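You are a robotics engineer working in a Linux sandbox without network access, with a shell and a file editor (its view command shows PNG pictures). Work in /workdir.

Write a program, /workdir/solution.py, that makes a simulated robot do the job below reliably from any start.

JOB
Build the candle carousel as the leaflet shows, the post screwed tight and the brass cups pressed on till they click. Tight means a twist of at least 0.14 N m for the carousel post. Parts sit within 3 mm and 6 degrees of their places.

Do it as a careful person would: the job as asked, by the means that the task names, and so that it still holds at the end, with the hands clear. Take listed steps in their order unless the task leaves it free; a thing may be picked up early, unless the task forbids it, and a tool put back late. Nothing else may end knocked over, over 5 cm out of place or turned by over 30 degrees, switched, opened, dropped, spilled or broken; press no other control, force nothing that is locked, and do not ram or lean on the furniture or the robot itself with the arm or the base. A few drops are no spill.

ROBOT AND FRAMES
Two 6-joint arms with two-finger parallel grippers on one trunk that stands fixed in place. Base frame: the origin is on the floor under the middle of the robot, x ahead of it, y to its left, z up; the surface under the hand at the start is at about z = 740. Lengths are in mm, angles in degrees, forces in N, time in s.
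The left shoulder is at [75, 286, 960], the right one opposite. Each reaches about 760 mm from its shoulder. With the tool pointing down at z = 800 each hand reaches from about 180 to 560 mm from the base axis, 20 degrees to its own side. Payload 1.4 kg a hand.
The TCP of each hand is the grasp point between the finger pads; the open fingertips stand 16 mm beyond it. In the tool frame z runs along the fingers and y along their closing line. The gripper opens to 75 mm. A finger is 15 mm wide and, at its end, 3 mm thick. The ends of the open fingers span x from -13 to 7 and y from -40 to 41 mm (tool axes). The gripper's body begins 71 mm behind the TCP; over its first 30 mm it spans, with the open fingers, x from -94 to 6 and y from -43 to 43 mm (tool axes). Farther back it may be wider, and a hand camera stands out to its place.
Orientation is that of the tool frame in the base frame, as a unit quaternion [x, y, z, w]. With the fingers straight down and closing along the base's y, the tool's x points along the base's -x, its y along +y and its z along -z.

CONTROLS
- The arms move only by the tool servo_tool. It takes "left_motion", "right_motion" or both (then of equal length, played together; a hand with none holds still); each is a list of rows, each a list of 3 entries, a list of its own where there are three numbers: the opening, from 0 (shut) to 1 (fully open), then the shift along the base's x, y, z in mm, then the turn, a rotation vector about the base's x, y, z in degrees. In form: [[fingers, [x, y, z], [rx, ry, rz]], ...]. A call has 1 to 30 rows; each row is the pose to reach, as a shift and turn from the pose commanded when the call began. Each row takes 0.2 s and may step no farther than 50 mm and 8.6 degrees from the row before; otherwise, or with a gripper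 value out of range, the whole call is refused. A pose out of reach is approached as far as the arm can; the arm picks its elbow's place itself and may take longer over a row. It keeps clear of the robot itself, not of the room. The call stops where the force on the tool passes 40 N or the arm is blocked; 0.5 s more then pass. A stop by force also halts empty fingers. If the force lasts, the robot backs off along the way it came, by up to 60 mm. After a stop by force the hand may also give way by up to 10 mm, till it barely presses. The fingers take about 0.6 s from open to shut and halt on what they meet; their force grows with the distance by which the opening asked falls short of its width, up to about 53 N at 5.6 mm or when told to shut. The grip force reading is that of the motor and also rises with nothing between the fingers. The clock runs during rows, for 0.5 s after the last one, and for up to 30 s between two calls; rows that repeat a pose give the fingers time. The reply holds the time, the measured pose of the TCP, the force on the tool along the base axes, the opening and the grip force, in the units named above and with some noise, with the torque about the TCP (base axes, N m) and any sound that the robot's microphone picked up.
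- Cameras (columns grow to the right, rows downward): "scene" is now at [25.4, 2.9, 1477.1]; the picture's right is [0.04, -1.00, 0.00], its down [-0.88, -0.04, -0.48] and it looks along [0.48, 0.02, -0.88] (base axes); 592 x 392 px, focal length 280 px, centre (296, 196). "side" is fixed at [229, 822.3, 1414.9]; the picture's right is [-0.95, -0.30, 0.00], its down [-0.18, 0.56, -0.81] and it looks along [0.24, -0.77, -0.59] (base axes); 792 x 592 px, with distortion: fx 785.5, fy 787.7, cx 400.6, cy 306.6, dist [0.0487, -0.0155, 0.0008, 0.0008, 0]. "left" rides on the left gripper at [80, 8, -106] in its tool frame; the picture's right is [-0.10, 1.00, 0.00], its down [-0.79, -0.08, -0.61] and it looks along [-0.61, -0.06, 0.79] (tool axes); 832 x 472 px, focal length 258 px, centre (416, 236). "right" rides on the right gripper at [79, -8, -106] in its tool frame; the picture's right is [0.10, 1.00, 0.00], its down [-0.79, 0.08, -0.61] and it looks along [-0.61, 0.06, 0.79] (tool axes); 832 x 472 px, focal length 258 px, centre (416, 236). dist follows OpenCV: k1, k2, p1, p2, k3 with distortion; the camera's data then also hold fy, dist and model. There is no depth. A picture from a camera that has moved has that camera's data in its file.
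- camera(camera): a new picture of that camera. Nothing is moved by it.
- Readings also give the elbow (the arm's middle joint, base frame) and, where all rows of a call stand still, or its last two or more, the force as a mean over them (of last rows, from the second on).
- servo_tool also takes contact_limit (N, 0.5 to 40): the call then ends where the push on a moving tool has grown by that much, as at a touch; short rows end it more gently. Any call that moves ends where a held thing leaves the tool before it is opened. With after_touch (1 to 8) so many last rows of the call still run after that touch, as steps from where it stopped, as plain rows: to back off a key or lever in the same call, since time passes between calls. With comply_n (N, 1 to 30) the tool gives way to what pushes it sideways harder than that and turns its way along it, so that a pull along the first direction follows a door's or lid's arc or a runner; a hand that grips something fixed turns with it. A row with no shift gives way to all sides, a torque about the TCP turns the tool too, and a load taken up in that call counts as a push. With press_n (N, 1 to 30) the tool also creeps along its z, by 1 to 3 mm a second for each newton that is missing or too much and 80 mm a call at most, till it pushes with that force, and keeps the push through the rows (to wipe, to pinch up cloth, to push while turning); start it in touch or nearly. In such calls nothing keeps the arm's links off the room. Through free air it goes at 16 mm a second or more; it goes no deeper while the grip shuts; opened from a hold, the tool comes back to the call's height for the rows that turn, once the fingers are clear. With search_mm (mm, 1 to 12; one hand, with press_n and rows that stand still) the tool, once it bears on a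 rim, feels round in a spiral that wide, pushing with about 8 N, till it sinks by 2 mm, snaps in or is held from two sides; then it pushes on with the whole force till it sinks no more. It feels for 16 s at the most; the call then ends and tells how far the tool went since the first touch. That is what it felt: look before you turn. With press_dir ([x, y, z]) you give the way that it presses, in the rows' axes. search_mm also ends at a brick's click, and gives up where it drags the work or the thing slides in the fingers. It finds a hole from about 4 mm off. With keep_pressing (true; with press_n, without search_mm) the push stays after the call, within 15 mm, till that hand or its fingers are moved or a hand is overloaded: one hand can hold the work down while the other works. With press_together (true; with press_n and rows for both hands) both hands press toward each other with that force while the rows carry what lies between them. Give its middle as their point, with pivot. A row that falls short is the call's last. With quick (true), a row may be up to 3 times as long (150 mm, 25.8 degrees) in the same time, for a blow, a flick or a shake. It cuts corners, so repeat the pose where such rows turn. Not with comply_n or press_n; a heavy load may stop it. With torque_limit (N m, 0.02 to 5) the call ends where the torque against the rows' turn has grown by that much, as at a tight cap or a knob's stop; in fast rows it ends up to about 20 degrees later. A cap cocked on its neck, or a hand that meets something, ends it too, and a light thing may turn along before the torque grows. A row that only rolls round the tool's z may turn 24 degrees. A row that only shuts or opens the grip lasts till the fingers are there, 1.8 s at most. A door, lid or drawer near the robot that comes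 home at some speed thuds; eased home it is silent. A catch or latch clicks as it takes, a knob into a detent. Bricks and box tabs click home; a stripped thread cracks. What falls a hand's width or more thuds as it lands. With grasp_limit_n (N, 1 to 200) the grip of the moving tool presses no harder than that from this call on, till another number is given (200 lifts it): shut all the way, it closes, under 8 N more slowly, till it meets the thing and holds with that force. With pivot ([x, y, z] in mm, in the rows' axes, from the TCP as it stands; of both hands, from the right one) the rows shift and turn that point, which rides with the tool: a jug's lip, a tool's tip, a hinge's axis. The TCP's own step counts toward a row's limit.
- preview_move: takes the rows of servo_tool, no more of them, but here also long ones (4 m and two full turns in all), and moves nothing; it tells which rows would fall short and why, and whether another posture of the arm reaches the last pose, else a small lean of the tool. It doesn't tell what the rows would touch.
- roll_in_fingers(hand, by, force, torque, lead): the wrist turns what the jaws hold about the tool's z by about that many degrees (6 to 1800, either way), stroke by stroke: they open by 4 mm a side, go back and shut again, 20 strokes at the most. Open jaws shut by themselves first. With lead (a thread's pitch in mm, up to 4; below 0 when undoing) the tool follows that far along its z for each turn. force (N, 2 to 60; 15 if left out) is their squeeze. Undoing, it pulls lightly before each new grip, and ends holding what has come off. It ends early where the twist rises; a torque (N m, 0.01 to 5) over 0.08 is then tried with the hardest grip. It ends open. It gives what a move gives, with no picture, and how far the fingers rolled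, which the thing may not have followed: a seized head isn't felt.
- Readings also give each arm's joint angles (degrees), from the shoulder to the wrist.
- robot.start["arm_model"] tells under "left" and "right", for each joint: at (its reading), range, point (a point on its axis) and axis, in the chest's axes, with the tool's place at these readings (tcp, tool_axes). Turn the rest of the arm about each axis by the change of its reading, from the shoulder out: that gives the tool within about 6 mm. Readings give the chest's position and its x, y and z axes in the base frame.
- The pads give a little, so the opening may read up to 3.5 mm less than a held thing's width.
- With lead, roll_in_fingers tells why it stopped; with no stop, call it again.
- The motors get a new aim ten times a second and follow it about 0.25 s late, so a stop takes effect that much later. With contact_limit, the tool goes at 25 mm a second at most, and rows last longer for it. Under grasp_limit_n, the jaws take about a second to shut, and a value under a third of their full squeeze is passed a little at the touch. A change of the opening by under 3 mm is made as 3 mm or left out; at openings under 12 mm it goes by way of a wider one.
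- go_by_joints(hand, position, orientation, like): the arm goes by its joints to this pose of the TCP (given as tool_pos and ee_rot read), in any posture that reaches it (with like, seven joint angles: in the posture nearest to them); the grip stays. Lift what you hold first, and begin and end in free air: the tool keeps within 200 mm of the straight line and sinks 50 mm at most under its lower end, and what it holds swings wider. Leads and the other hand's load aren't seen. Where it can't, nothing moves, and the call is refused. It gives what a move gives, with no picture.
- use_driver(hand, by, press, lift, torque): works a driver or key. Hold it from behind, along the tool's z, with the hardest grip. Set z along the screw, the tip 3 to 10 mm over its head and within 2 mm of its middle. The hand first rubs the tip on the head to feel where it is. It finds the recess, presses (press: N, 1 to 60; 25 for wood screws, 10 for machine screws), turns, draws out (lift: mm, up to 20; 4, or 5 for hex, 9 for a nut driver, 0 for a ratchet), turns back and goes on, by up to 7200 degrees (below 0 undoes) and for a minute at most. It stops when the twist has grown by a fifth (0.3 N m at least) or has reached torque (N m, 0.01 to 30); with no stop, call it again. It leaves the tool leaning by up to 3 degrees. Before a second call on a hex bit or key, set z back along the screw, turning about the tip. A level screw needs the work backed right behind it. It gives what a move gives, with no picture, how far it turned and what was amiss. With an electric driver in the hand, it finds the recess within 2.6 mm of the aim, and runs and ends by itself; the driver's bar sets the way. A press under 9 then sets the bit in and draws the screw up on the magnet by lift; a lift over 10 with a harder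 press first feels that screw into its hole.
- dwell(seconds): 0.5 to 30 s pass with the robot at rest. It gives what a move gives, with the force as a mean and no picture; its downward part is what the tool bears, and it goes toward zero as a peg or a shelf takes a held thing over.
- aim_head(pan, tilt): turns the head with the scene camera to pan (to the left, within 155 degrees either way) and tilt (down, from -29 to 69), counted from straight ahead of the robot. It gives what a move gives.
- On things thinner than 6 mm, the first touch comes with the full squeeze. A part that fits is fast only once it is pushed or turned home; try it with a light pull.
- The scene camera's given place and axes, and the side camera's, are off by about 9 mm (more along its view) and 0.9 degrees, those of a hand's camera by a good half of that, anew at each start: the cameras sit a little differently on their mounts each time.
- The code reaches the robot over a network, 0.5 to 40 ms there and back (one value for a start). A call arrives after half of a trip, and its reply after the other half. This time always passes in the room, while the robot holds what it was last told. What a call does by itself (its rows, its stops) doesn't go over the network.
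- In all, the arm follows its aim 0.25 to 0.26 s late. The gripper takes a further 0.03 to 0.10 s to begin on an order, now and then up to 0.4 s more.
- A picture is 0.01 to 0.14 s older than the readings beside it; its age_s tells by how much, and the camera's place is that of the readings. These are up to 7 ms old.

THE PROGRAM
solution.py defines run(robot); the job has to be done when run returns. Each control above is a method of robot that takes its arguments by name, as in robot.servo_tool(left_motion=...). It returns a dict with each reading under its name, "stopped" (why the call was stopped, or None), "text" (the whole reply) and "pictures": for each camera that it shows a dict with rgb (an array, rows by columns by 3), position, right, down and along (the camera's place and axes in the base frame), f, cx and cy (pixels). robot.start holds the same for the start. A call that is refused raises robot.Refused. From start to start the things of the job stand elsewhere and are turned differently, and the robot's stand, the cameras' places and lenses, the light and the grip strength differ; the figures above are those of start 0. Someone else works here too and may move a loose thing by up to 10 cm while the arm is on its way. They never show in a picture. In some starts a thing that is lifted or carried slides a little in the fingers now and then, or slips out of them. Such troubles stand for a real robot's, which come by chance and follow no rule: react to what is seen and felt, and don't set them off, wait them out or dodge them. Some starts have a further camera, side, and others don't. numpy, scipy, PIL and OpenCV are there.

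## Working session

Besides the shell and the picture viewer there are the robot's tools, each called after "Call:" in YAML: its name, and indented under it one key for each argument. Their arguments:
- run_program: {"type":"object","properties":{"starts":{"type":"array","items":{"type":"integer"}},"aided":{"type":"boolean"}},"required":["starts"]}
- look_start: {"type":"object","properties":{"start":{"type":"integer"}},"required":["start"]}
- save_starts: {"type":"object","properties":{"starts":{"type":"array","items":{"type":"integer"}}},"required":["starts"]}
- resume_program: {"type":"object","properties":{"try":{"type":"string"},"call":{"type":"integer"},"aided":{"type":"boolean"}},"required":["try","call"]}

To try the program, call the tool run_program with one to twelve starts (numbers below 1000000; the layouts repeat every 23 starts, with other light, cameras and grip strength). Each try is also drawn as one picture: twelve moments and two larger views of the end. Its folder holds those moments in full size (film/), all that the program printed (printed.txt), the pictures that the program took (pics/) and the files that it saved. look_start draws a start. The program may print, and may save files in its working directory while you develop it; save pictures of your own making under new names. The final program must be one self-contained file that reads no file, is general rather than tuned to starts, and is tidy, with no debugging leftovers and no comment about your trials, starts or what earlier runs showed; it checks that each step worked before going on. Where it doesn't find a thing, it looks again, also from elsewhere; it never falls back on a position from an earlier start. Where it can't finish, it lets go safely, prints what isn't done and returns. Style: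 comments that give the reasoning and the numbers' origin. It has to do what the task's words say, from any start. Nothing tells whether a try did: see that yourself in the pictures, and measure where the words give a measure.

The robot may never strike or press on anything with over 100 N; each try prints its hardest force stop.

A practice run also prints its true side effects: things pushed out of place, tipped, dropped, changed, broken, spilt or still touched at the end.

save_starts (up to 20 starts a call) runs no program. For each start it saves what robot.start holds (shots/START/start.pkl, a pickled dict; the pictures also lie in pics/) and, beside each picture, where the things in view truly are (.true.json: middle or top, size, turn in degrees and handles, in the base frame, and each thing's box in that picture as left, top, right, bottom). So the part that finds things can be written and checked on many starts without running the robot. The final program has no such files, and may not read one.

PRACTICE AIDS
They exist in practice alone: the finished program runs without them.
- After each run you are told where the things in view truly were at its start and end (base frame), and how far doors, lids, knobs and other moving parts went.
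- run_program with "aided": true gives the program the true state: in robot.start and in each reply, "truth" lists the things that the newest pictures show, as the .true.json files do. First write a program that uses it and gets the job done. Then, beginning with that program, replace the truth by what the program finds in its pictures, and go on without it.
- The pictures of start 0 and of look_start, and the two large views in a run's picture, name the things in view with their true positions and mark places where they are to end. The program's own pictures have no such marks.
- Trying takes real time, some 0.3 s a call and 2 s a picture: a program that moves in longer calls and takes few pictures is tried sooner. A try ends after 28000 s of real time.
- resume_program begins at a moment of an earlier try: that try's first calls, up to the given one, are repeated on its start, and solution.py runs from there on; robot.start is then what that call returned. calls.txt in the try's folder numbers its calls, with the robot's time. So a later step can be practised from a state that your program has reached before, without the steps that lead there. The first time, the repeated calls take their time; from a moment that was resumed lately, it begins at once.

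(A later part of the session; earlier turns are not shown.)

```bash
cd /workdir && cat src/c_vision.py
```

```text
# ---------------------------------------------------------------------------------------------
# Pictures
# ---------------------------------------------------------------------------------------------

TABLE_RGB = np.float32([95, 122, 150])  # every picture is balanced so that the table has this


def sample(image, uv):
    uv = np.asarray(uv, np.float32)
    return cv2.remap(image, uv[..., 0], uv[..., 1], cv2.INTER_LINEAR,
                     borderMode=cv2.BORDER_REPLICATE)


class Shot:
    """A hand camera's picture, with the true pose of the camera as far as it is known."""

    def __init__(self, picture, eye):
        self.raw, self.eye = picture["rgb"], eye
        self.f = picture["f"]
        self.centre = np.array([picture["cx"], picture["cy"]]) - 0.5
        self.hidden = np.zeros(self.raw.shape[:2], np.uint8)  # 1 where the gripper is
        self.maps = {}

    @cached_property
    def gain(self):
        some = self.raw[::4, ::4].reshape(-1, 3).astype(np.float32)
        blue = some[(some[:, 2] > 1.35 * some[:, 0]) & (some[:, 2] > 1.1 * some[:, 1])
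                    & (some[:, 2] > 80)]
        return TABLE_RGB / np.median(blue, axis=0) if len(blue) > 300 else np.float32(1)

    def logs(self):
        """log(R/G), log(G/B), which shade hardly changes, and the log of the brightness."""
        r, g, b = cv2.split(np.log(cv2.GaussianBlur(self.raw * self.gain, (0, 0), 0.6) + 4))
        return r - g, g - b, np.maximum(np.maximum(r, g), b) - np.float32(np.log(154))

    def colour(self, name, uv=None):
        """How well each pixel, or each of the points uv, has a material's colour: 0 to 1."""
        if name not in self.maps:  # kept as bytes, since a survey holds two dozen pictures
            self.maps[name] = np.uint8(255 * COLOURS[name](*self.logs()) + 0.5)
        return (self.maps[name] if uv is None else sample(self.maps[name], uv)) / np.float32(255)

    def project(self, points):
        p = (np.asarray(points, float) - self.eye[:3, 3]) @ self.eye[:3, :3]
        return p[..., :2] / np.maximum(p[..., 2:], 1.0) * self.f + self.centre

    def sees(self, uv):
        rows, columns = self.hidden.shape
        inside = (uv > 3).all(-1) & (uv[..., 0] < columns - 4) & (uv[..., 1] < rows - 4)
        return inside & (sample(self.hidden, uv[None])[0] == 0)

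    def flat(self, image, height, origin, size, cell):
        """The picture laid onto a level plane; the result's rows run along x."""
        grid = np.array([[0, cell, origin[0]], [cell, 0, origin[1]], [0, 0, height], [0, 0, 1]])
        lens = np.array([[self.f, 0, self.centre[0]], [0, self.f, self.centre[1]], [0, 0, 1]])
        to_picture = lens @ inv(self.eye)[:3] @ grid
        flat = cv2.warpPerspective(np.asarray(image, np.float32), to_picture, (size[1], size[0]),
                                   flags=cv2.INTER_LINEAR | cv2.WARP_INVERSE_MAP)
        depth = (to_picture[2, 0] * np.arange(size[1]) + to_picture[2, 2]
                 + to_picture[2, 1] * np.arange(size[0])[:, None])
        flat[depth < 20] = 0
        return flat

    def hulls(self, shape, pose):
        return [cv2.convexHull(self.project(apply(pose, piece)).astype(np.float32))[:, 0]
                for piece in shape.pieces]

    def mask(self, shape, pose, grow=0):
        mask = np.zeros(self.hidden.shape, np.uint8)
        for hull in self.hulls(shape, pose):
            cv2.fillConvexPoly(mask, np.int32(np.clip(hull, -3000, 3000) * 8), 1, shift=3)
        return cv2.dilate(mask, np.ones((2 * grow + 1,) * 2, np.uint8)) if grow else mask


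def hue(u, v):
    return np.degrees(np.arctan2(u, v))


# u = log(R/G), v = log(G/B), w = log brightness, as Shot.logs gives them. Typical (u, v), read
# off balanced pictures: table (-.25, -.21), base (.37, .28), post (.27, .40), vane (.11, .30),
# brass (.2, 1), red (1, 0), tree (-.6, .4), fingers and paper (0, 0).
COLOURS = {
    "table": lambda u, v, w: ramp(-u - v, 0.1, 0.3) * ramp(-v, 0.0, 0.1),
    "green": lambda u, v, w: ramp(np.minimum(-u, v + 0.1), 0.08, 0.25),
    "red": lambda u, v, w: ramp(u - 1.2 * np.maximum(v, 0), 0.28, 0.5),
    "brown": lambda u, v, w: (ramp(u + v, 0.1, 0.35) * ramp(hue(u, v), 36, 44)
                              * ramp(hue(u, v), 85, 72)),
    "beech": lambda u, v, w: (ramp(u + v, 0.3, 0.48) * ramp(hue(u, v), 45, 39)
                              * ramp(hue(u, v), 20, 27) * ramp(v, 0.85, 0.65)),
    "birch": lambda u, v, w: (ramp(u + v, 0.12, 0.24) * ramp(hue(u, v), 38, 30)
                              * ramp(hue(u, v), -10, 5) * ramp(v, 0.7, 0.55)),
    "brass": lambda u, v, w: ramp(v - 0.8 * np.abs(u) + 0.18 * ramp(w, -0.5, -0.7), 0.25, 0.45),
    "dark": lambda u, v, w: ramp(w, -0.35, -0.7) * ramp(np.hypot(u, v), 0.26, 0.14),
    "metal": lambda u, v, w: ramp(w, -0.7, -0.35) * ramp(np.hypot(u, v), 0.26, 0.14),
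    "shade": lambda u, v, w: ramp(w, 0.5, -3.0),
    # When edges are sought, some other colours count half: a tree is nearly black in the hand's
    # shadow, and the hub's glow reddens a vane.
    "green edge": lambda u, v, w: np.maximum(COLOURS["green"](u, v, w), ramp(w, -1.0, -1.7) / 2),
    "birch edge": lambda u, v, w: (COLOURS["birch"](u, v, w) + ramp(u + v, 0.12, 0.24)
                                   * ramp(hue(u, v), 68, 58) * ramp(hue(u, v), -10, 5)) / 2,
}
SHADE_CONTRAST = 5.6  # makes a hole of half the brightness count as a full change of colour


def silhouette(shot, shape, pose, spacing=2.5):
    """Points on the outline of a union of convex pieces, and its outward normals there."""
    rings = []
    for piece in shape.pieces:
        uv = shot.project(apply(pose, piece))
        order = cv2.convexHull(uv.astype(np.float32), returnPoints=False)[:, 0]
        corners = uv[order]
        sides = np.roll(corners, -1, axis=0) - corners
        rings.append((piece[order], corners, unit(sides[:, ::-1] * [1, -1]), norm(sides)))
    points, normals = [], []
    for own, (piece, corners, outward, lengths) in enumerate(rings):
        ends = np.r_[0, np.cumsum(lengths)]
        along = np.arange(0.3, ends[-1], max(spacing, ends[-1] / 200))
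        k = np.searchsorted(ends, along) - 1
        share = ((along - ends[k]) / lengths[k])[:, None]
        on = piece[k] * (1 - share) + np.roll(piece, -1, axis=0)[k] * share
        beside = shot.project(apply(pose, on)) + 0.8 * outward[k]
        free = np.ones(len(k), bool)
        for other, (_, corners2, outward2, _) in enumerate(rings):
            if other != own:
                free &= (beside @ outward2.T - (corners2 * outward2).sum(1)).max(1) > 0
        points.append(on[free])
        normals.append(outward[k][free])
    return np.vstack(points), np.vstack(normals)


def mouth_edges(shot, shape, pose):
    """Points round the mouths of holes that face the camera, with normals out of the hole."""
    points, outward = shape.mouths
    world = apply(pose, points)
    facing = unit(shot.eye[:3, 3] - world) @ pose[:3, 2] > 0.25
    along = shot.project(apply(pose, points + 0.1 * np.cross(Z, outward))) - shot.project(world)
    return points[facing], unit(along[:, ::-1] * [-1, 1])[facing]


def seek(shot, uv, normals, colour, reach):
    """Along each normal, the place where a colour ends: offsets in pixels, and weights.

    The colour map only picks the edge. Its exact place is where the picture itself changes
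    fastest, which does not depend on thresholds.
    """
    steps = np.arange(-reach - 3, reach + 3.1, 0.5)
    lines = uv[:, None] + steps[:, None] * normals[:, None]
    beside = 0.8 * normals[:, None, ::-1] * [1, -1]
    strips = [lines - beside, lines, lines + beside]
    rgb = np.mean([sample(shot.raw, strip) for strip in strips], axis=0) * shot.gain
    amount = np.mean([shot.colour(colour, strip) for strip in strips], axis=0)
    amount *= SHADE_CONTRAST if colour == "shade" else 1
    change = norm(ndimage.gaussian_filter1d(rgb, 1.3, axis=1, order=1)) * 2
    fall = ndimage.correlate1d(amount, np.array([1, 1, 1, 1, .5, 0, -.5, -1, -1, -1, -1]) / 4.5,
                               axis=1)
    peak = (change >= np.roll(change, 1, 1)) & (change > np.roll(change, -1, 1))
    merit = (np.clip(fall, 0, 1) * change / (change + 12) * peak * (np.abs(steps) <= reach)
             * np.exp(-0.5 * (steps / reach) ** 2))
    k, rows = np.clip(merit.argmax(1), 1, len(steps) - 2), np.arange(len(uv))
    before, at, after = change[rows, k - 1], change[rows, k], change[rows, k + 1]
    offset = steps[k] + 0.25 * (before - after) / np.minimum(before - 2 * at + after, -1e-6)
    weight = ramp(fall[rows, k], 0.1, 0.4) * ramp(at, 2.5, 10) * (merit[rows, k] > 0)
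    return np.where(weight > 0, offset, 0), weight


def find_edges(shot, shape, pose, reach, covered=None):
    """A shape's edges in a picture: (points on the shape, normals, pixels found, weights)."""
    if isinstance(shape, Group):
        covered = np.zeros(shot.hidden.shape, np.uint8) if covered is None else covered.copy()
        found = []
        for member, at in sorted(shape.others, key=lambda other: norm(
                apply(pose @ other[1], other[0].middle) - shot.eye[:3, 3])):
            points, *rest = find_edges(shot, member, pose @ at, reach, covered)
            found.append((apply(at, points), *rest))
            covered |= shot.mask(member, pose @ at, 1)
        found.append(find_edges(shot, shape.first, pose, reach, covered))
        return [np.concatenate(column) for column in zip(*found)]
    edge = shape.colour + " edge"
    sets = [(*silhouette(shot, shape, pose), edge if edge in COLOURS else shape.colour)]
    if shape.mouths is not None:
        sets.append((*mouth_edges(shot, shape, pose), "shade"))
    found = [(np.zeros((0, 3)), np.zeros((0, 2)), np.zeros((0, 2)), np.zeros(0))]
    for points, normals, colour in sets:
        if not len(points):
            continue
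        uv = shot.project(apply(pose, points))
        seen = shot.sees(uv) & (points[:, 2] > shape.above) & (points[:, 0] < shape.within)
        if covered is not None:
            seen &= sample(covered, uv[None])[0] == 0
        if seen.any():
            offset, weight = seek(shot, uv[seen], normals[seen], colour, reach)
            found.append((points[seen], normals[seen],
                          uv[seen] + offset[:, None] * normals[seen], weight))
    return [np.concatenate(column) for column in zip(*found)]


def edge_equations(shot, pose, edges, about):
    """How far the edges miss (pixels), and how a twist of the shape about a point changes it."""
    points, normals, pixels, _ = edges
    world = apply(pose, points)
    p = (world - shot.eye[:3, 3]) @ shot.eye[:3, :3]
    slope = np.c_[normals, -(normals * p[:, :2]).sum(1) / p[:, 2]] * shot.f / p[:, 2:]
    slope = slope @ shot.eye[:3, :3].T
    miss = ((shot.project(world) - pixels) * normals).sum(1)
    return miss, np.c_[slope, np.radians(np.cross(world - about, slope))]


EDGE_NOISE = 0.7  # pixels; twice the scatter of one point, since neighbours err alike


class Fit:
    """A shape's pose in one or more pictures, found by pulling its edges onto theirs.

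    `spread` tells how far the pose may be from `prior` (one sigma: three shifts of the shape's
    middle and three turns, along `axes`). `share` is the part of the edges in view that lie
    where they should, which tells whether the thing is there at all.
    """

    def __init__(self, shots, shape, prior, spread, reaches=(8, 5, 3, 2, 2), start=None,
                 axes=np.eye(3), covered=None):
        stiffness = np.kron(np.eye(2), axes[:3, :3]) / np.asarray(spread, float)
        stiffness = stiffness @ stiffness.T
        covered = covered or [None] * len(shots)
        pose = prior if start is None else start
        for reach in reaches:
            self.edges = [find_edges(s, shape, pose, reach, c) for s, c in zip(shots, covered)]
            strength = np.concatenate([e[3] for e in self.edges])
            for width in (reach / 2, reach / 3, reach / 4):
                about = apply(pose, shape.middle)
                miss, slope = map(np.concatenate, zip(*(
                    edge_equations(s, pose, e, about) for s, e in zip(shots, self.edges))))
                weight = strength / (1 + (miss / width) ** 2) ** 2 / EDGE_NOISE ** 2
                self.information = slope.T * weight @ slope
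                step = np.linalg.solve(
                    self.information + stiffness,
                    stiffness @ gap(prior, pose, shape.middle) - slope.T @ (weight * miss))
                pose = twist(step, about) @ pose
        self.pose = pose
        self.count = len(miss)
        self.share = ((np.abs(miss) < 1.1) & (strength > 0.2)).sum() / max(len(miss), 20)
        self.doubt = np.sqrt(np.diag(inv(self.information + stiffness)))


def best_turn(shots, shape, pose, period):
    """The pose turned about its own axis so that its holes lie on the darkest places."""
    points, outward = shape.mouths

    def darkness(turned):
        total = 0.0
        for shot in shots:
            inner, outer = (shot.project(apply(turned, points + k * outward)) for k in (-2.5, 3))
            contrast = np.diff(shot.colour("shade", np.array([outer, inner])), axis=0)[0]
            total += np.clip(SHADE_CONTRAST * contrast, -1, 1) @ (shot.sees(inner) & shot.sees(outer))
        return total

    return max((pose @ turn(a * Z) for a in np.arange(-period / 2, period / 2, 2)), key=darkness)
```

```bash
cd /workdir && cat src/d_arm.py src/e_calibrate.py
```

```text
# ---------------------------------------------------------------------------------------------
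# Arms. Link lengths and joint ranges are those of robot.start["arm_model"]; a posture is the
# six joints that move. `side` is 1 for the left arm and -1 for the right.
# ---------------------------------------------------------------------------------------------

LINKS = np.array([[60, 0, 960], [20, 0, 0], [0, 0, 264.05], [245.05, 0, 60], [74, 0, 0],
                  [0, 0, 0]])
WRIST = np.array([-44.05, 0, -166.3])  # where the last two axes cross, in the tool frame
FLANGE = shift([166.3, 0, -44.05]) @ turn(90 * Y)
# The elbow is straight at 13.8. Under about 31 the hand drifts by centimetres that the readings
# don't show, so it is kept above that.
LOWEST = np.array([-148, -88, 32, -88, 2, -118.0])
HIGHEST = np.array([173, 118, 175, 88, 178, 118.0])
STIFFNESS = np.array([1.4, 1.4, 1.4, 0.175, 0.175, 0.175])  # N m per degree, from pushing
# Front edge (x) and top (z) of the slab that bears the arms, and the 10 mm the robot keeps from it.
PLATFORM = np.array([170.0, 900.0])


def joint_axes(side):
    return np.array([-side * Z, Y, Y, Y, side * Z, -side * X])


@cache
def joint_terms(side):
    """A joint's pose on the link before it is terms[0] + sin * terms[1] + (1 - cos) * terms[2]."""
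    cross = np.pad(np.cross(np.eye(3), joint_axes(side)[:, None]), ((0, 0), (0, 1), (0, 1)))
    return np.array([shift(link) for link in LINKS]), cross, cross @ cross


def link_poses(side, postures):
    """The poses of the six links and of the tool, for one posture or an array of them."""
    angles = np.radians(np.subtract(postures, [0, 0, 90, 0, 90, 0]))[..., None, None]
    terms = joint_terms(side)
    steps = terms[0] + np.sin(angles) * terms[1] + (1 - np.cos(angles)) * terms[2]
    poses = list(itertools.accumulate([shift(300 * side * Y), *np.moveaxis(steps, -3, 0), FLANGE],
                                      np.matmul))
    return np.stack(poses[1:], axis=-3)


def forward(side, postures):
    return link_poses(side, postures)[..., 6, :, :]


def joint_room(postures):
    return np.minimum(postures - LOWEST, HIGHEST - postures).min(-1)


def inverse(side, poses):
    """The elbow-up posture for each tool pose, and the degrees left to the nearest joint stop."""
    upper, lower = LINKS[2, 2], norm(LINKS[3])
    bend = np.arctan2(LINKS[3, 2], LINKS[3, 0])
    wrist = poses[..., :3, :3] @ WRIST + poses[..., :3, 3] - LINKS[0] - 300 * side * Y
    bearing = np.arctan2(wrist[..., 1], wrist[..., 0])
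    cos, sin = np.cos(bearing), np.sin(bearing)
    ahead = cos[..., None] * poses[..., 0, :3] + sin[..., None] * poses[..., 1, :3]
    across = cos[..., None] * poses[..., 1, :3] - sin[..., None] * poses[..., 0, :3]
    dip = np.arctan2(-poses[..., 2, 2], ahead[..., 2])
    out = norm(wrist[..., :2]) - LINKS[1, 0] - LINKS[4, 0] * np.cos(dip)
    up = wrist[..., 2] + LINKS[4, 0] * np.sin(dip)
    elbow = np.arccos(np.clip((out**2 + up**2 - upper**2 - lower**2) / (2 * upper * lower), -1, 1))
    shoulder = np.arctan2(out, up) - np.arctan2(lower * np.sin(elbow), upper + lower * np.cos(elbow))
    postures = np.degrees(np.stack([
        -side * bearing, shoulder, elbow + bend, dip - shoulder - elbow - bend + np.pi / 2,
        np.pi / 2 + side * np.arcsin(np.clip(across[..., 2], -1, 1)),
        -side * np.arctan2(across[..., 0], across[..., 1])], axis=-1))
    return postures, joint_room(postures)


def bent(posture):
    """Draws a stretched arm in by a few mm, so that its elbow stays safe when it sags."""
    return posture + max(LOWEST[2] + 7 - posture[2], 0) * np.array([0, -0.5, 1, -0.5, 0, 0])


def gravity_torques(side, postures):
    """N m on each joint, from rough masses (kg) at the middles of the links and in the hand."""
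    links = link_poses(side, postures)
    at = links[..., :6, :2, 3]
    centres = np.concatenate([(at[..., 1:4, :] + at[..., 2:5, :]) / 2, np.array(
        [[-44, 0, -146, 1], [-36, 0, -91, 1]]) @ links[..., 6, :2, :].swapaxes(-1, -2)], axis=-2)
    borne = np.triu(np.ones((6, 5)), -1) * [1.4, 1.0, 0.45, 0.4, 0.75]  # by each joint
    levers = 9.81e-3 * (borne @ centres - borne.sum(1)[:, None] * at)
    axes = (links[..., :6, :2, :3] * joint_axes(side)[:, None]).sum(-1)
    return axes[..., 1] * levers[..., 0] - axes[..., 0] * levers[..., 1]


def densify(postures, step):
    return np.vstack([np.linspace(a, b, int(np.abs(b - a).max() / step) + 2)[:-1]
                      for a, b in zip(postures, postures[1:])] + [postures[-1]])


def straight(start, goal, point=(0, 0, 0)):
    """Poses along the way on which a point of the tool goes straight; the start is left out."""
    step = gap(goal, start, point)
    count = int(max(norm(step[:3]) / 10, norm(step[3:]) / 4)) + 1
    return np.array([twist(step * k / count, apply(start, point)) @ start
                     for k in range(1, count + 1)])


def camera_pose(picture):
    pose = shift(picture["position"])
    u, _, v = np.linalg.svd(np.c_[picture["right"], picture["down"], picture["along"]])
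    pose[:3, :3] = u @ v
    return pose


class Arm:
    """One arm. Poses are true poses unless they are called readings or aims; postures are
    always as the motors count them."""

    # What separates the readings from the truth: six joint offsets, each joint's sag in degrees
    # per N m, and a twist of the arm's foot. Means and sigmas, from calibrating a dozen arms.
    TYPICAL = np.array([0, 0.5, -0.5, 0, 0, 0, 0, 0.03, 0.03, 0.4, 0.6, 0, 0, 0, 0, 0, -1.2, 0])
    DOUBT = np.array([0.6, 1, 1, 2.5, 2.5, 2.5, 0.01, 0.03, 0.05, 0.25, 0.3, 0.01,
                      12, 6, 6, 0.3, 0.4, 0.01])

    def __init__(self, robot, name):
        self.robot, self.name = robot, name
        self.side = 1 if name == "left" else -1
        self.shoulder = LINKS[0] + 300 * self.side * Y
        self.errors = self.TYPICAL
        self.opening = 75.0
        self.load, self.load_width = None, 0.0  # the part in the fingers
        self.snaps = 0
        self.adrift = False  # after a stop, the pose that is now commanded is only roughly known
        self.note(robot.start)
        self.aim = self.reading
        self.given_mount = inv(self.reading) @ camera_pose(robot.start["pictures"][name])
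        self.mount, self.mounts = self.given_mount, []

    def note(self, reply):
        self.reply = reply
        self.reading = shift(reply[self.name + "_tool_pos"])
        self.reading[:3, :3] = Rotation.from_quat(reply[self.name + "_ee_rot"]).as_matrix()
        self.width = reply[self.name + "_gripper_width"]
        self.force = np.array(reply[self.name + "_contact_force"])
        self.snaps += bool(re.search(r"^heard.*(snap|click)", reply["text"], re.MULTILINE))

    def joint_errors(self, postures):
        return self.errors[:6] + self.errors[6:12] * gravity_torques(self.side, postures)

    def links(self, postures):
        return (twist(self.errors[12:], self.shoulder)
                @ link_poses(self.side, postures + self.joint_errors(postures)))

    def tool(self, postures):
        return self.links(postures)[..., 6, :, :]

    def true(self, readings):
        return self.tool(inverse(self.side, readings)[0])

    def solve(self, poses):
        """Postures for tool poses, and the degrees that each leaves to the nearest joint stop."""
        joints = inverse(self.side, inv(twist(self.errors[12:], self.shoulder)) @ poses)[0]
        postures = joints - self.joint_errors(joints - self.errors[:6])
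        return postures, joint_room(postures)

    @property
    def pose(self):
        return self.true(self.reading)

    @property
    def posture(self):
        return inverse(self.side, self.reading)[0]

    @property
    def lead(self):
        """How far each joint's aim is ahead of it."""
        return inverse(self.side, self.aim)[0] - self.posture

    def look(self):
        picture = self.robot.camera(camera=self.name)["pictures"][self.name]
        if len(self.mounts) < 7:  # one rounded reading is 0.4 mm off, the median of seven isn't
            self.mounts.append(gap(inv(self.reading) @ camera_pose(picture), self.given_mount))
        self.reading = camera_pose(picture) @ inv(self.given_mount)
        shot = Shot(picture, np.eye(4))
        shot.arm, shot.reading, shot.width = self, self.reading, self.width
        return self.place(shot)

    def place(self, shot):
        """Gives one of this arm's pictures its pose and its blind area, by the calibration."""
        shot.tool = self.true(shot.reading)
        shot.eye = shot.tool @ self.mount
        shot.hidden = shot.mask(gripper(shot.width), shot.tool, 2)
        return shot

    def send(self, aims, **options):
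        """Commands rows of poses as the motors read them; returns why it stopped, if it did."""
        for first in range(0, len(aims), 30):
            batch = aims[first:first + 30]
            rows = [[self.opening / 75, *gap(aim, self.aim).reshape(2, 3).tolist()]
                    for aim in batch]
            self.note(self.robot.servo_tool(**{self.name + "_motion": rows}, **options))
            stopped = self.reply["stopped"]
            short = re.search(r"out of reach.*?row (\d+).*?short by ([\d.]+)", self.reply["text"])
            if stopped:
                self.aim, self.adrift = self.reading, True
            elif short:  # the command got part of the way to that row, and its lead remains
                before, row = [self.aim, *batch][int(short[1]) - 1:][:2]
                step = gap(row, before)
                step *= ramp(float(short[2]), norm(step[:3]) + 0.1, 0)
                self.aim, self.adrift = twist(step, before[:3, 3]) @ before, True
                stopped = "out of reach"
            else:
                self.aim = batch[-1]
            if self.load and self.width < max(self.load_width - 7, self.load_width / 3):
                lost, self.load = self.load, None
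                raise Trouble(f"a {lost.kind.name} slipped out of the {self.name} hand")
            if stopped:
                return stopped
        return None

    def rest(self, always=False):
        """To be called in free air, where the commanded pose is close to the reading."""
        if self.adrift or always:
            self.aim, self.adrift = self.reading, False

    def follow(self, postures, pace=1.0, **options):
        """Goes through postures at that share of the top speed, easing in and out so that the
        soft joints don't swing on."""
        postures = np.clip(postures, LOWEST + [0.5, 0.5, -5, 0.5, 0.5, 0.5], HIGHEST - 0.5)
        fine = densify(np.vstack([inverse(self.side, self.aim)[0], postures]), 0.5)
        poses = forward(self.side, fine)
        length = np.r_[0, np.cumsum(np.maximum.reduce([
            norm(np.diff(poses[:, :3, 3], axis=0)) / 42,
            norm(rotvec(poses[1:] @ inv(poses[:-1]))) / 8,
            np.abs(np.diff(fine, axis=0))[:, :4].max(1) / 6]))]
        for count in itertools.count(1):
            k = np.arange(1, count + 1)
            done = np.cumsum(np.minimum.reduce([np.full(count, pace), 0.35 * k, 0.2 * k[::-1]]))
            if done[-1] >= length[-1]:
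                break
        return self.send(forward(self.side, np.column_stack([
            np.interp(done / done[-1] * length[-1], length, joint) for joint in fine.T])), **options)

    def move(self, goal, pace=0.4, **options):
        """Straight to a pose. The lead that the joints have now makes up for their sag."""
        return self.follow(self.solve(straight(self.pose, goal))[0] + self.lead, pace, **options)

    def lean(self, *offsets, rows=3, **options):
        """Shifts the aim through offsets from where it is now. In free air the hand follows to
        within a mm or two; against something fixed the arm is a spring of about 0.7 N/mm."""
        corners = np.vstack([np.zeros(3), *offsets]) @ self.pose[:3, :3] @ self.reading[:3, :3].T
        return self.send([shift(step) @ self.aim for a, b in zip(corners, corners[1:])
                          for step in np.linspace(a, b, rows + 1)[1:]], **options)

    def settle(self, goal, within, tries=3):
        """Moves the aim by what is missing till the hand is there."""
        for _ in range(tries):
            miss = goal[:3, 3] - self.pose[:3, 3]
            if (np.abs(miss) < within).all() or self.lean(np.clip(0.8 * miss, -5, 5), rows=2):
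                return

    def spring(self, force, point, postures):
        """The leads with which the joints make a force at a point, and no other."""
        links = self.links(postures)[..., :6, :3, :]
        axes = (links[..., :3] * joint_axes(self.side)[:, None]).sum(-1)
        return np.cross(axes, point - links[..., 3]) @ force / 1000 / STIFFNESS

    def relax(self, lead):
        """Stops pushing: `lead` is what it was in free air."""
        self.follow([self.posture + lead], 0.3)

    def grip(self, opening, force=200):
        self.opening = opening
        if opening:
            self.load = None
        self.send([self.aim] * 2, grasp_limit_n=force)


# ---------------------------------------------------------------------------------------------
# Calibration
# ---------------------------------------------------------------------------------------------

# The part of the table that the arms can reach, as a grid.
CORNER, CELL, GRID = np.array([120.0, -680.0]), 4.0, (180, 360)
RIM = Shape("brown", BASE.pieces)


def find_mount(arm, shots):
    """Where the camera truly sits on the hand, from how the open fingers show in it."""
    old = arm.given_mount
    arm.given_mount = twist(np.median(arm.mounts, axis=0), old[:3, 3]) @ old
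    for shot in shots:
        shot.reading = shot.reading @ old @ inv(arm.given_mount)
    views = [Shot({"rgb": s.raw, "f": s.f, "cx": s.centre[0] + 0.5, "cy": s.centre[1] + 0.5},
                  arm.given_mount) for s in shots[:4]]
    for view in views:
        view.hidden[int(view.centre[1] + 0.21 * view.f):] = 1  # the sliders begin here
    # The stated mount may be a centimetre off, so the fit is begun from several sides.
    fit = max((Fit(views, fingers(shots[0].width), np.eye(4), [4, 4, 5, 0.35, 0.35, 0.35],
                   (14, 10, 7, 5, 4, 3, 2), shift(start))
               for start in [np.zeros(3), *box((0,), (-7, 7), (-7, 7))]), key=lambda fit: fit.share)
    if fit.share < 0.4:
        raise Trouble(f"the {arm.name} camera does not show the fingers")
    arm.mount = inv(fit.pose) @ arm.given_mount


def spot_base(shots):
    """The base anywhere on the table: the one brown disc that is 200 mm wide."""
    seen = sum(s.flat(1 - s.hidden, TABLE + 15, CORNER, GRID, CELL) for s in shots)
    brown = sum(s.flat((s.colour("brown") - s.colour("table")) * (1 - s.hidden), TABLE + 15,
                       CORNER, GRID, CELL) for s in shots) / (seen + 0.01)
    radius = np.hypot(*np.mgrid[-30:31, -30:31]) * CELL
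    disc = np.float32(radius < 95) - ((radius > 105) & (radius < 120))
    score = cv2.filter2D(brown, -1, disc, borderType=cv2.BORDER_CONSTANT)
    return shift([*(CORNER + CELL * np.array(np.unravel_index(score.argmax(), GRID))), TABLE])


def fit_base(shot, guess, spread, reaches):
    """The base in one picture, whichever way it is turned; None if it isn't clearly there."""
    rim = Fit([shot], RIM, guess, spread, reaches)
    if rim.share < 0.3:
        return None
    fit = Fit([shot], BASE, best_turn([shot], BASE, rim.pose, 90), [10, 10, 10, 3, 3, 5],
              (4, 3, 2, 2))
    return fit if fit.share > 0.55 and fit.count > 110 else None


def calibrate(arms, shots):
    """Finds the joint errors that make all pictures agree on one base, lying on the table."""
    sightings = [(s, fit_base(s, spot_base([s]), [20, 20, 20, 3, 3, 0.1], (16, 11, 7, 5, 3)))
                 for s in shots]
    sightings = [(s, fit) for s, fit in sightings if fit]
    if not sightings:
        raise Trouble("the base is not in sight")
    middle = np.median([fit.pose[:2, 3] for _, fit in sightings], axis=0)
    turns = np.radians([4 * heading(fit.pose[:, 0]) for _, fit in sightings])
    base = shift([*middle, TABLE]) @ turn(np.angle(np.exp(1j * turns).sum(), deg=True) / 4 * Z)
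    for _ in range(2):
        base = adjust_arms(arms, sightings, base)
        sightings = [(s, fit_base(s.arm.place(s), base, [5, 5, 5, 1, 1, 0.1], (6, 4, 3)))
                     for s in shots]
        sightings = [(s, fit) for s, fit in sightings if fit]
    for arm in arms:
        if sum(s.arm is arm and norm(fit.pose[:3, 3] - base[:3, 3]) < 6
               for s, fit in sightings) < 4:
            raise Trouble(f"too few pictures of the {arm.name} hand agree on the base")
    return base


def adjust_arms(arms, sightings, base):
    """One least-squares round over both arms' errors and the base's place and turn."""
    groups = []
    for arm in arms:
        own = [(s, fit) for s, fit in sightings if s.arm is arm]
        if own:
            # The holes repeat every 90 degrees. Backlash adds about 0.6 mm and 0.15 degrees
            # to what a picture leaves open.
            seen = [inv(s.tool) @ fit.pose @ turn(90 * Z * round(
                heading((inv(fit.pose) @ base)[:, 0]) / 90)) for s, fit in own]
            scales = [np.linalg.cholesky(inv(inv(fit.information + 1e-3 * np.eye(6))
                                             + np.diag([0.6**2] * 3 + [0.15**2] * 3))).T
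                      for _, fit in own]
            groups.append((arm, np.array([s.reading for s, _ in own]), np.array(seen),
                           np.array(scales)))

    def moved(x):
        return twist([x[0], x[1], 0, 0, 0, x[2]], base[:3, 3]) @ base

    def misses(x):
        target, result = moved(x), []
        for (arm, readings, seen, scales), scaled in zip(groups, np.split(x[3:], len(groups))):
            arm.errors = Arm.TYPICAL + scaled * Arm.DOUBT
            found = arm.true(readings) @ seen
            miss = np.c_[(found - target)[:, :3] @ [*BASE.middle, 1], rotvec(found @ inv(target))]
            # In the middle of the workspace the fingertips are within a few mm of their reading.
            middle = tool_pose([400, 150 * arm.side, 800])
            result += [np.einsum("nij,nj->ni", scales, miss).ravel(), scaled,
                       gap(arm.true(middle), middle)[:3] / 3]
        return np.concatenate(result)

    x = np.zeros(3 + len(Arm.DOUBT) * len(groups))
    for loss in ("soft_l1", "cauchy"):
        x = least_squares(misses, x, loss=loss, f_scale=2.5, max_nfev=20).x
    misses(x)
    return moved(x)
```

```bash
cd /workdir && cat src/f_parts.py src/g_world.py
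```

```text
# ---------------------------------------------------------------------------------------------
# The kinds of parts, and finding them
# ---------------------------------------------------------------------------------------------

def leaning(angle):
    """Which way is up, in a round part's frame, when its axis leans by this much."""
    return apply(turn(angle * Y), Z)


class Kind:
    """`rests` are the ways a part can lie: which way is up in its frame, and the heights of
    its lowest point above the table (on a rack or on the base it is not 0). They are the faces
    of the part's hull that have its centre of mass above them. A part that is let go leaning by
    `rocks` rights itself; that is half the angle at which it would fall over."""

    def __init__(self, name, shape, count, rocks, rests):
        self.name, self.shape, self.count = name, shape, count
        self.rocks, self.rests = rocks, rests
        self.round = shape is not VANE
        self.usual = 1 if self.round else 3  # how many of the rests occur without a fall

    def in_rack(self, pose):
        foot = apply(pose, self.shape.corners)[:, 2].min() - TABLE
        return self.shape in (CANDLE, VANE) and tilt(pose) < 10 and 2.5 < foot < 16

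    def showing(self, pose):
        """The shape of a loose part, without what is hidden in the candles' rack."""
        return CANDLE.sunk(14) if self.round and self.in_rack(pose) else self.shape

    def resting(self, up, yaw=0.0, place=(0, 0), height=0.0):
        """The pose in which the part rests with its middle over a place."""
        up = unit(np.array(up, float))
        pose = turn(yaw * Z) @ turn(swing(up, Z) if up[2] > -0.999 else 180 * X)
        return shift([*(place - apply(pose, self.shape.middle)[:2]),
                      TABLE + height - apply(pose, self.shape.corners)[:, 2].min()]) @ pose


ON_SIDE, BLADE_FLAT = (0.106, -0.982, 0.159), (-0.16, -0.54, 0.83)  # the usual rests of a vane
UPSIDE_DOWN = (0, 0.2, -0.98)
# Attitudes from which a vane that is let go tips into the first two, by its centre of mass.
TIPS_ON_SIDE, TIPS_FLAT = (0.14, -0.93, -0.34), (-0.13, -0.62, 0.77)
NEARLY_UPRIGHT = (-0.14, -0.17, 0.97)
KINDS = {kind.name: kind for kind in (
    Kind("post", POST, 1, 7, [(Z, [0]), (leaning(92), [0, 20])]),
    Kind("tree", TREE, 4, 10, [(Z, [0, 20]), (leaning(100), [0, 20])]),
    Kind("cup", CUP, 4, 25, [(Z, [0, 20]), (leaning(90), [0, 20]), (-Z, [0, 20])]),
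    Kind("candle", CANDLE, 4, 5, [(Z, [0, 6]), (leaning(90), [0, 20])]),
    Kind("hub", HUB, 1, 20, [(Z, [0, 20]), (leaning(90), [0]), (-Z, [0, 20])]),
    Kind("vane", VANE, 6, 0, [(ON_SIDE, [0, 20]), (BLADE_FLAT, [0, 10, 20]), ((-0.05, 0, 1), [11]),
                              (UPSIDE_DOWN, [0, 20]), ((-0.04, 0.66, -0.75), [0]),
                              ((0.132, 0.991, 0), [0])]))}
LEVELS = np.arange(0, 133, CELL)  # heights above the table; the post's wood ends at 124


def right_way_round(kind, shots, pose):
    """Turns a pose over if the part only looks the same that way up.

    A vane cannot lie rolled by 7 to 22 degrees, but one that is upside down seems to.
    A cup's foot is flat from 5 mm outwards, whereas its top has a bore of radius 7. Between rings
    at 6 and 10 mm the log of the colour differs by under 0.25 on the foot, over 0.45 on the top.
    """
    if kind.shape is VANE and 7 < heading([pose[2, 2], -pose[2, 1]]) < 22:
        middle = apply(pose, VANE.middle)
        return kind.resting(UPSIDE_DOWN, heading(pose[:, 0]), middle[:2],
                            20 * (middle[2] > TABLE + 22))
    votes = 0.0
    for shot, (height, outward) in itertools.product(shots, ((0, -1), (24.4, 1))):
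        rings = shot.project(apply(pose, [circle(radius, height) for radius in (6.2, 10)]))
        sight = shot.eye[:3, 3] - apply(pose, height * Z)
        facing = outward * unit(sight) @ pose[:3, 2]
        if kind.shape is CUP and facing > 0.35 and shot.sees(np.vstack(rings)).all():
            contrast = np.median(norm(np.diff(np.log(sample(shot.raw, rings) + 4.0), axis=0)))
            votes += outward * min(contrast - 0.35, 0.3) * (facing / norm(sight)) ** 2
    return pose if votes >= 0 else pose @ turn(180 * Y, CUP.middle)


class Survey:
    """Several pictures merged into a grid of small cubes over the table.

    For each colour a cube holds the pictures' vote, from 1 (all show that colour there) to -1
    (all show bare table behind it). Any other colour may be something in the way, so it counts
    only a third against.
    """

    def __init__(self, shots):
        self.shots = shots
        names = ["table", "beech", "green", "brass", "red", "birch"]
        sums = np.zeros((len(LEVELS), *GRID, len(names) + 1), np.float32)
        cells = CORNER + CELL * np.moveaxis(np.indices(GRID), 0, -1)
        for shot in shots:
            seen = 1 - shot.hidden
            layers = [shot.colour(name) * seen for name in names] + [np.float32(seen)]
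            nearness = np.float32(200**2 / (200**2 + norm(cells - shot.eye[:2, 3]) ** 2))
            for some in (slice(0, 4), slice(4, 7)):  # OpenCV warps four layers at the most
                image = np.dstack(layers[some])
                for k, level in enumerate(LEVELS):
                    sums[k, ..., some] += (shot.flat(image, TABLE + level, CORNER, GRID, CELL)
                                           * nearness[..., None])
        sums[..., :-1] /= sums[..., -1:] + 0.05
        self.shares = dict(zip(names, np.moveaxis(sums, -1, 0)))

    def votes(self, colour):
        own, table = self.shares[colour], self.shares["table"]
        return own - table - (1 - own - table) / 3

    def showing(self, shape, pose):
        """The pictures that have a shape in view, the best first."""
        core = apply(pose, shape.core)
        merits = [(s.sees(s.project(core)).mean(), norm(s.eye[:3, 3] - core[0])) for s in self.shots]
        return [self.shots[k] for k in np.argsort([far / 1000 - seen for seen, far in merits])
                if merits[k][0] > 0.7]

    def presence(self, shape, pose):
        """The best pictures' vote for a shape's colour inside it, against the table's and the
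        base's. Other colours may be something in front, so they don't count."""
        votes = []
        for shot in self.showing(shape, pose)[:5]:
            uv = shot.project(apply(pose, shape.core))[None]
            own = shot.colour(shape.colour, uv)
            behind = np.maximum(shot.colour("table", uv), shot.colour("brown", uv))
            votes.append((own - behind * (1 - own)).mean())
        return np.mean(votes) if votes else 0.0

    def askew(self, shape, pose):
        """The pose of a tree that has been knocked askew in its shallow hole; else `pose` itself.
        Upright ones seem to lean by 8 degrees at the most."""
        shots = self.showing(shape, pose)[:5]
        if shape is not TREE or not shots:
            return pose
        fit = Fit(shots, TREE.sunk(5), pose, [3, 3, 3, 12, 12, 1], (10, 7, 5, 3, 2))
        return fit.pose if tilt(fit.pose) > 12 and fit.share > 0.6 else pose

    def guesses(self, kind):
        """Resting poses in which a kind's shape covers its colour and little else, best first:
        (score, whether it is a usual rest, pose)."""
        votes = self.votes(kind.shape.colour)
        seeds = np.argwhere(votes[:12].max(0) > 0.25)
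        votes = np.pad(votes, ((0, 30), (30, 30), (30, 30)), constant_values=-1)
        strides = np.array([votes.shape[2], 1, votes[0].size])
        anchors = (seeds + 30) @ strides[:2]
        guesses = []
        # End for end a lying part covers much the same cubes, so both ways get their guesses.
        for (rest, (up, heights)), half in itertools.product(enumerate(kind.rests), (0, 180)):
            yaws = [0] if kind.round and abs(up[2]) > 0.99 else range(half, half + 180, 8)
            if half not in yaws:
                continue
            poses = [kind.resting(up, yaw, height=h) for h in heights for yaw in yaws]
            scores = np.zeros((len(poses), len(seeds)))
            for score, pose in zip(scores, poses):
                for points, sign in ((kind.shape.core, 1), (kind.shape.halo, -1)):
                    cubes = np.rint((apply(pose, points) - TABLE * Z) / CELL).astype(int)
                    cubes = cubes[cubes[:, 2] >= 0]
                    score += sign * votes.ravel()[anchors[:, None] + cubes @ strides].mean(1)
            best, left = scores.argmax(0), scores.max(0)
            for _ in range(kind.count + (14 if rest < kind.usual else 4)):
                if not len(left) or left.max() < (0.25 if rest < kind.usual else 0.5):
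                    break
                k = left.argmax()
                guesses.append((left[k], rest < kind.usual,
                                shift([*(CORNER + CELL * seeds[k]), 0]) @ poses[best[k]]))
                left[norm(seeds - seeds[k]) * CELL < 20] = 0
        return sorted(guesses, key=lambda guess: -guess[0] - guess[1])

    def confirm(self, kind, pose):
        """Fits a guess to the pictures that show it best; returns the pose and how well it fits."""
        shots = self.showing(kind.shape, pose)[:5]
        if not shots:
            return pose, 0.0
        lean = 0.3 if kind.round and abs(pose[2, 2]) > 0.99 else 6
        pose = Fit(shots, kind.showing(pose), pose, [4, 4, 0.3, lean, lean, 6], (5, 3, 2)).pose
        shares = sorted(Fit([shot], kind.showing(pose), pose, [1.5, 1.5, 1.5, 1, 1, 1], (3, 2)).share
                        for shot in shots)
        return right_way_round(kind, self.showing(kind.shape, pose), pose), np.mean(shares[-3:])

    def find(self, kind, base, taken, seats, fallen):
        """The poses of the parts of one kind, the surest first, leaving out those in `taken`.

        A hub, cup or vane looks much the same upside down, but is hardly so unless one has
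        `fallen`. A part that has slipped from the fingers may also be in one of the free `seats`.
        True parts fit with a share of 0.7 or more; wax bars and the like reach 0.5.
        """
        def possible(pose):
            return (BASE.distance(apply(inv(base) @ pose, kind.shape.core)) < -4).mean() < 0.1 \
                and not any(overlap(kind, pose, other) for other in taken)

        checked, bonus = [], 0.2 if fallen else 1.0
        seats = [self.askew(kind.shape, pose) for pose in seats * fallen]
        in_seats = [(1.5 * self.presence(kind.shape, pose), True, pose) for pose in seats]
        for score, usual, pose in in_seats + self.guesses(kind):
            rival = max([c[0] for c in checked if overlap(kind, pose, c[2])] + [0])
            if score > 0.25 and rival < score + bonus * usual + 1.9 and possible(pose):
                pose, share = self.confirm(kind, pose)
                if share > (0.45 if usual else 0.6) and score + 2 * share > 1.8 and possible(pose):
                    checked.append((score + 2 * share + bonus * usual, score + 2 * share, pose))
        found = []
        for _, merit, pose in sorted(checked, key=lambda c: -c[0]):
            if not any(overlap(kind, pose, other) for _, other in found):
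                found.append((merit, pose))
        return [pose for _, pose in sorted(found, key=lambda f: -f[0])]


def overlap(kind, pose, other):
    return (kind.shape.distance(apply(inv(other) @ pose, kind.shape.core)) < 4).mean() > 0.25


# ---------------------------------------------------------------------------------------------
# What stands on the table, and how much room it leaves
# ---------------------------------------------------------------------------------------------

def map_clutter(shots, known):
    """Points on everything that is neither table nor part, and the cells of bare table.

    A cube is empty if pictures show bare table behind it, and nothing floats. Pixels that show
    known parts say nothing either way.
    """
    sums = np.zeros((len(LEVELS), *GRID, 4), np.float32)
    for shot in shots:
        seen = (1 - shot.hidden) * (sum(shot.mask(shape, pose, 4) for shape, pose in known) == 0)
        wood = np.maximum(shot.colour("brown"), shot.colour("beech"))
        layers = np.dstack([seen, shot.colour("table") * seen, wood * seen,
                            shot.colour("metal") * seen]).astype(np.float32)
        for k, level in enumerate(LEVELS):
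            sums[k] += shot.flat(layers, TABLE + level, CORNER, GRID, CELL)
    seen, table, wood, metal = np.moveaxis(sums, -1, 0)
    solid = table < 0.3 + 0.1 * seen
    top = np.zeros(GRID, np.uint8)
    bare = ndimage.binary_opening(~solid[0], np.ones((5, 5)))
    cv2.fillConvexPoly(top, cv2.convexHull(np.argwhere(bare)[:, ::-1].astype(np.int32)), 1)
    top = ndimage.binary_erosion(top, iterations=3, border_value=1)
    solid[0] = ndimage.binary_opening(solid[0] & top & (seen[0] > 0.9), np.ones((2, 2)))
    cells = np.argwhere(solid[0])
    feet = np.c_[CORNER + CELL * cells, np.full(len(cells), TABLE + 3)]
    apart = np.full(GRID, np.inf)  # from the nearest known part
    apart[tuple(cells.T)] = np.min([shape.distance(apply(inv(pose), feet))
                                    for shape, pose in known], axis=0)
    solid[0] &= apart >= 3
    heights = np.cumprod(solid, axis=0).sum(0) * CELL + CELL * solid[0]
    blobs, count = ndimage.label(solid[0])
    for blob in (blobs == k + 1 for k in range(count)):
        if blob.sum() < 40 and metal[0][blob].sum() > 0.5 * seen[0][blob].sum():
            heights[blob] = 92  # the tab of a wick, which is too thin to be carved
        elif blob.sum() < 40 and apart[blob].min() < 18:
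            heights[blob] = 0  # a part's shadow
        elif blob.sum() < 1000 and wood[0][blob].sum() > 0.5 * seen[0][blob].sum():
            heights[blob] = np.minimum(heights[blob], 21)  # the racks are 20 mm high
        elif blob.sum() > 1000:
            # A leaflet hides the table behind it. It leans back by 25 to 30 degrees.
            slope = 2.2 * CELL * np.cumsum(blob, axis=0)
            heights[blob] = np.where(heights > LEVELS[-1] + CELL, np.minimum(slope, 230),
                                     np.minimum(heights, slope + 20))[blob]
    columns = heights[..., None] > np.arange(0, 240, CELL)
    shell = np.argwhere(columns & ~ndimage.binary_erosion(columns, border_value=1))
    return shell * CELL + [*CORNER, TABLE], top & ~solid[0]


def ball_grid(xs, ys, zs, radius):
    return np.c_[box(xs, ys, zs), np.full(len(xs) * len(ys) * len(zs), float(radius))]


def finger_balls(width):
    """Balls (x, y, z, radius) that fill the fingers, in the tool frame."""
    rows = [(14.4, 5, -2.6, 3, 1.6), (10, 4, -7, 3, 2.2), (4, 3.5, -12, 3, 2.8),
            (-3, 3, -16, 3, 3.4), (-12, 2.5, -21, 4, 4.4), (-24, 0, -24, 3, 7), (-40, -3, -33, 3, 10)]
    return np.vstack([ball_grid(np.linspace(near, far, count), [s * (width / 2 + r)], [z], r)
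                      for z, near, far, count, r in rows for s in (-1, 1)])


def hand_balls(width):
    """The same for the rest of the hand: sliders, body, motor, wrist and camera."""
    slider = width / 2 + 17
    return np.vstack([
        ball_grid([-58, -40, -22, -3], [-slider, -slider / 3, slider / 3, slider], [-64], 11),
        ball_grid(np.linspace(-81, -7, 5), np.linspace(-36, 36, 5), [-86], 16),
        [[-44, 0, -118, 34], [-74, 0, -108, 24], [*WRIST, 48]],
        [[88, 0, -114, 24], [50, 0, -122, 24], [12, 0, -122, 24]]])


# The corners of the gripper's body, which are lowest when the hand leans back. In such postures
# they meet the table up to 12 mm sooner than the calibration tells.
KEEL = ball_grid([-94], [-43, 43], [-71], 10)
# Balls on the forearm and on the link after it, whose motor stands out by 100 mm.
FOREARM = ball_grid([65, 125, 185, 245], [0], [58], 48)
KNUCKLE = np.r_[ball_grid([35], [0], [10], 48), ball_grid([60, 86], [-12, 12], [48, 78], 29)]


# For each kind: what bears it, its homes there, the height above its home at which it meets
# the rim, the height below which it is surely in, and how much farther from the camera it seems
# to be in the fingers than it is. The post's home is where its thread takes.
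FITS = {"post": (None, [shift(25.5 * Z)], 8.5, 2, 0),
        "tree": (None, [shift([*hole, 15]) for hole in HOLES], 5.6, 2.2, -0.4),
        "cup": (None, [shift([*pin, 20]) for pin in PINS], 6.3, 3.6, -1.35),
        "candle": ("cup", [shift(12 * Z)], 12.4, 7, 1.3),
        "hub": ("post", [shift(125.5 * Z)], 19.5, 12, 0.7),
        "vane": ("hub", [slot @ shift([19.5, 0, 31]) for slot in SLOTS], 13, 7.5, -1.6)}
DROOP = turn(2.8 * Y)  # a vane that is let go hangs in the play of its slot


class Seat:
    """A place for a part: `home` is its pose on the part that bears it, or else on the base."""

    def __init__(self, bench, name, bearer, number):
        self.bench, self.bearer, self.number = bench, bearer, number
        _, homes, self.depth, self.inside, self.bias = FITS[name]
        self.home, self.spins = homes[number], name == "vane"
        self.hides = {"tree": 5, "candle": 12.4, "vane": 13}.get(name, -1)

    @property
    def pose(self):
        return self.bench.on(self.bearer) @ self.home


class Part:
    """A thing on the table. Once it is built in, it has a `seat`, and `home` is its pose on
    what bears it. `held` is its pose in the tool frame while it is carried."""

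    def __init__(self, kind, pose):
        self.kind, self.shape, self.pose = kind, kind.shape, pose
        self.seat = self.home = self.held = self.gripped = self.hung = self.choice = None
        self.failures = np.zeros(2 * len(GRASPS[kind.name]))  # by arm and grasp

    @property
    def in_rack(self):
        return self.kind.in_rack(self.pose)

    @property
    def showing(self):
        """Its shape without what is hidden in its seat or rack."""
        return self.shape.sunk(self.seat.hides) if self.seat else self.kind.showing(self.pose)


def from_platform(points):
    beyond = np.abs(points - [0, 0, PLATFORM[1] - 30]) - [PLATFORM[0], 430, 30]
    return norm(np.maximum(beyond, 0))


class Room:
    """Tells how far an arm keeps from everything, as things stand now."""

    AMPLE = 18.0  # more clearance than this isn't worth telling apart

    def __init__(self, clutter, base, parts, rotor=False):
        """With `rotor`, all the space under the finished rotor counts as taken."""
        self.base = base[:3, 3]
        self.drum = (116, 197) if rotor else (100, 20)  # radius and height
        self.tree = cKDTree(np.vstack([clutter, [self.base]]
                                      + [apply(part.pose, part.shape.skin) for part in parts]),
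                            balanced_tree=False)

    def from_things(self, points, reach):
        """Distances from everything but the table itself."""
        base = np.stack([norm(points[..., :2] - self.base[:2]), points[..., 2] - TABLE],
                        axis=-1) - self.drum
        return np.minimum.reduce([self.tree.query(points, distance_upper_bound=reach)[0],
                                  from_platform(points), norm(np.maximum(base, 0))])

    def around(self, poses, balls, rise=0.0):
        """For each pose, the clearance of balls that ride on it, after lifting them by `rise`."""
        points = ride(poses, balls)
        points[..., 2] += rise
        room = np.minimum(points[..., 2] - TABLE - balls[:, 3], self.AMPLE).min(-1)
        for radius in np.unique(balls[:, 3]):
            room = np.minimum(room, self.from_things(points[..., balls[:, 3] == radius, :],
                                                     radius + self.AMPLE).min(-1) - radius)
        return room

    def behind_fingers(self, arm, postures, width):
        """For each posture, the clearance of the arm and of the hand without its fingers."""
        links = arm.links(postures)
        return np.min([self.around(links[..., 6, :, :], hand_balls(width)),
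                       self.around(links[..., 2, :, :], FOREARM),
                       self.around(links[..., 3, :, :], KNUCKLE),
                       (ride(links[..., 6, :, :], KEEL)[..., 2] - KEEL[:, 3]).min(-1) - TABLE],
                      axis=0)

    def clearance(self, arm, postures, width, load=None, tips_rise=0.0):
        """The same with the fingers. `load` is points on a held part, in the tool frame."""
        tools, balls = arm.tool(postures), finger_balls(width)
        rooms = [self.behind_fingers(arm, postures, width),
                 self.around(tools, balls, tips_rise * ramp(balls[:, 2], -20, 0))]
        if load is not None:
            rooms.append(self.around(tools, np.c_[load, np.full(len(load), 2.0)]))
        return np.min(rooms, axis=0)
```

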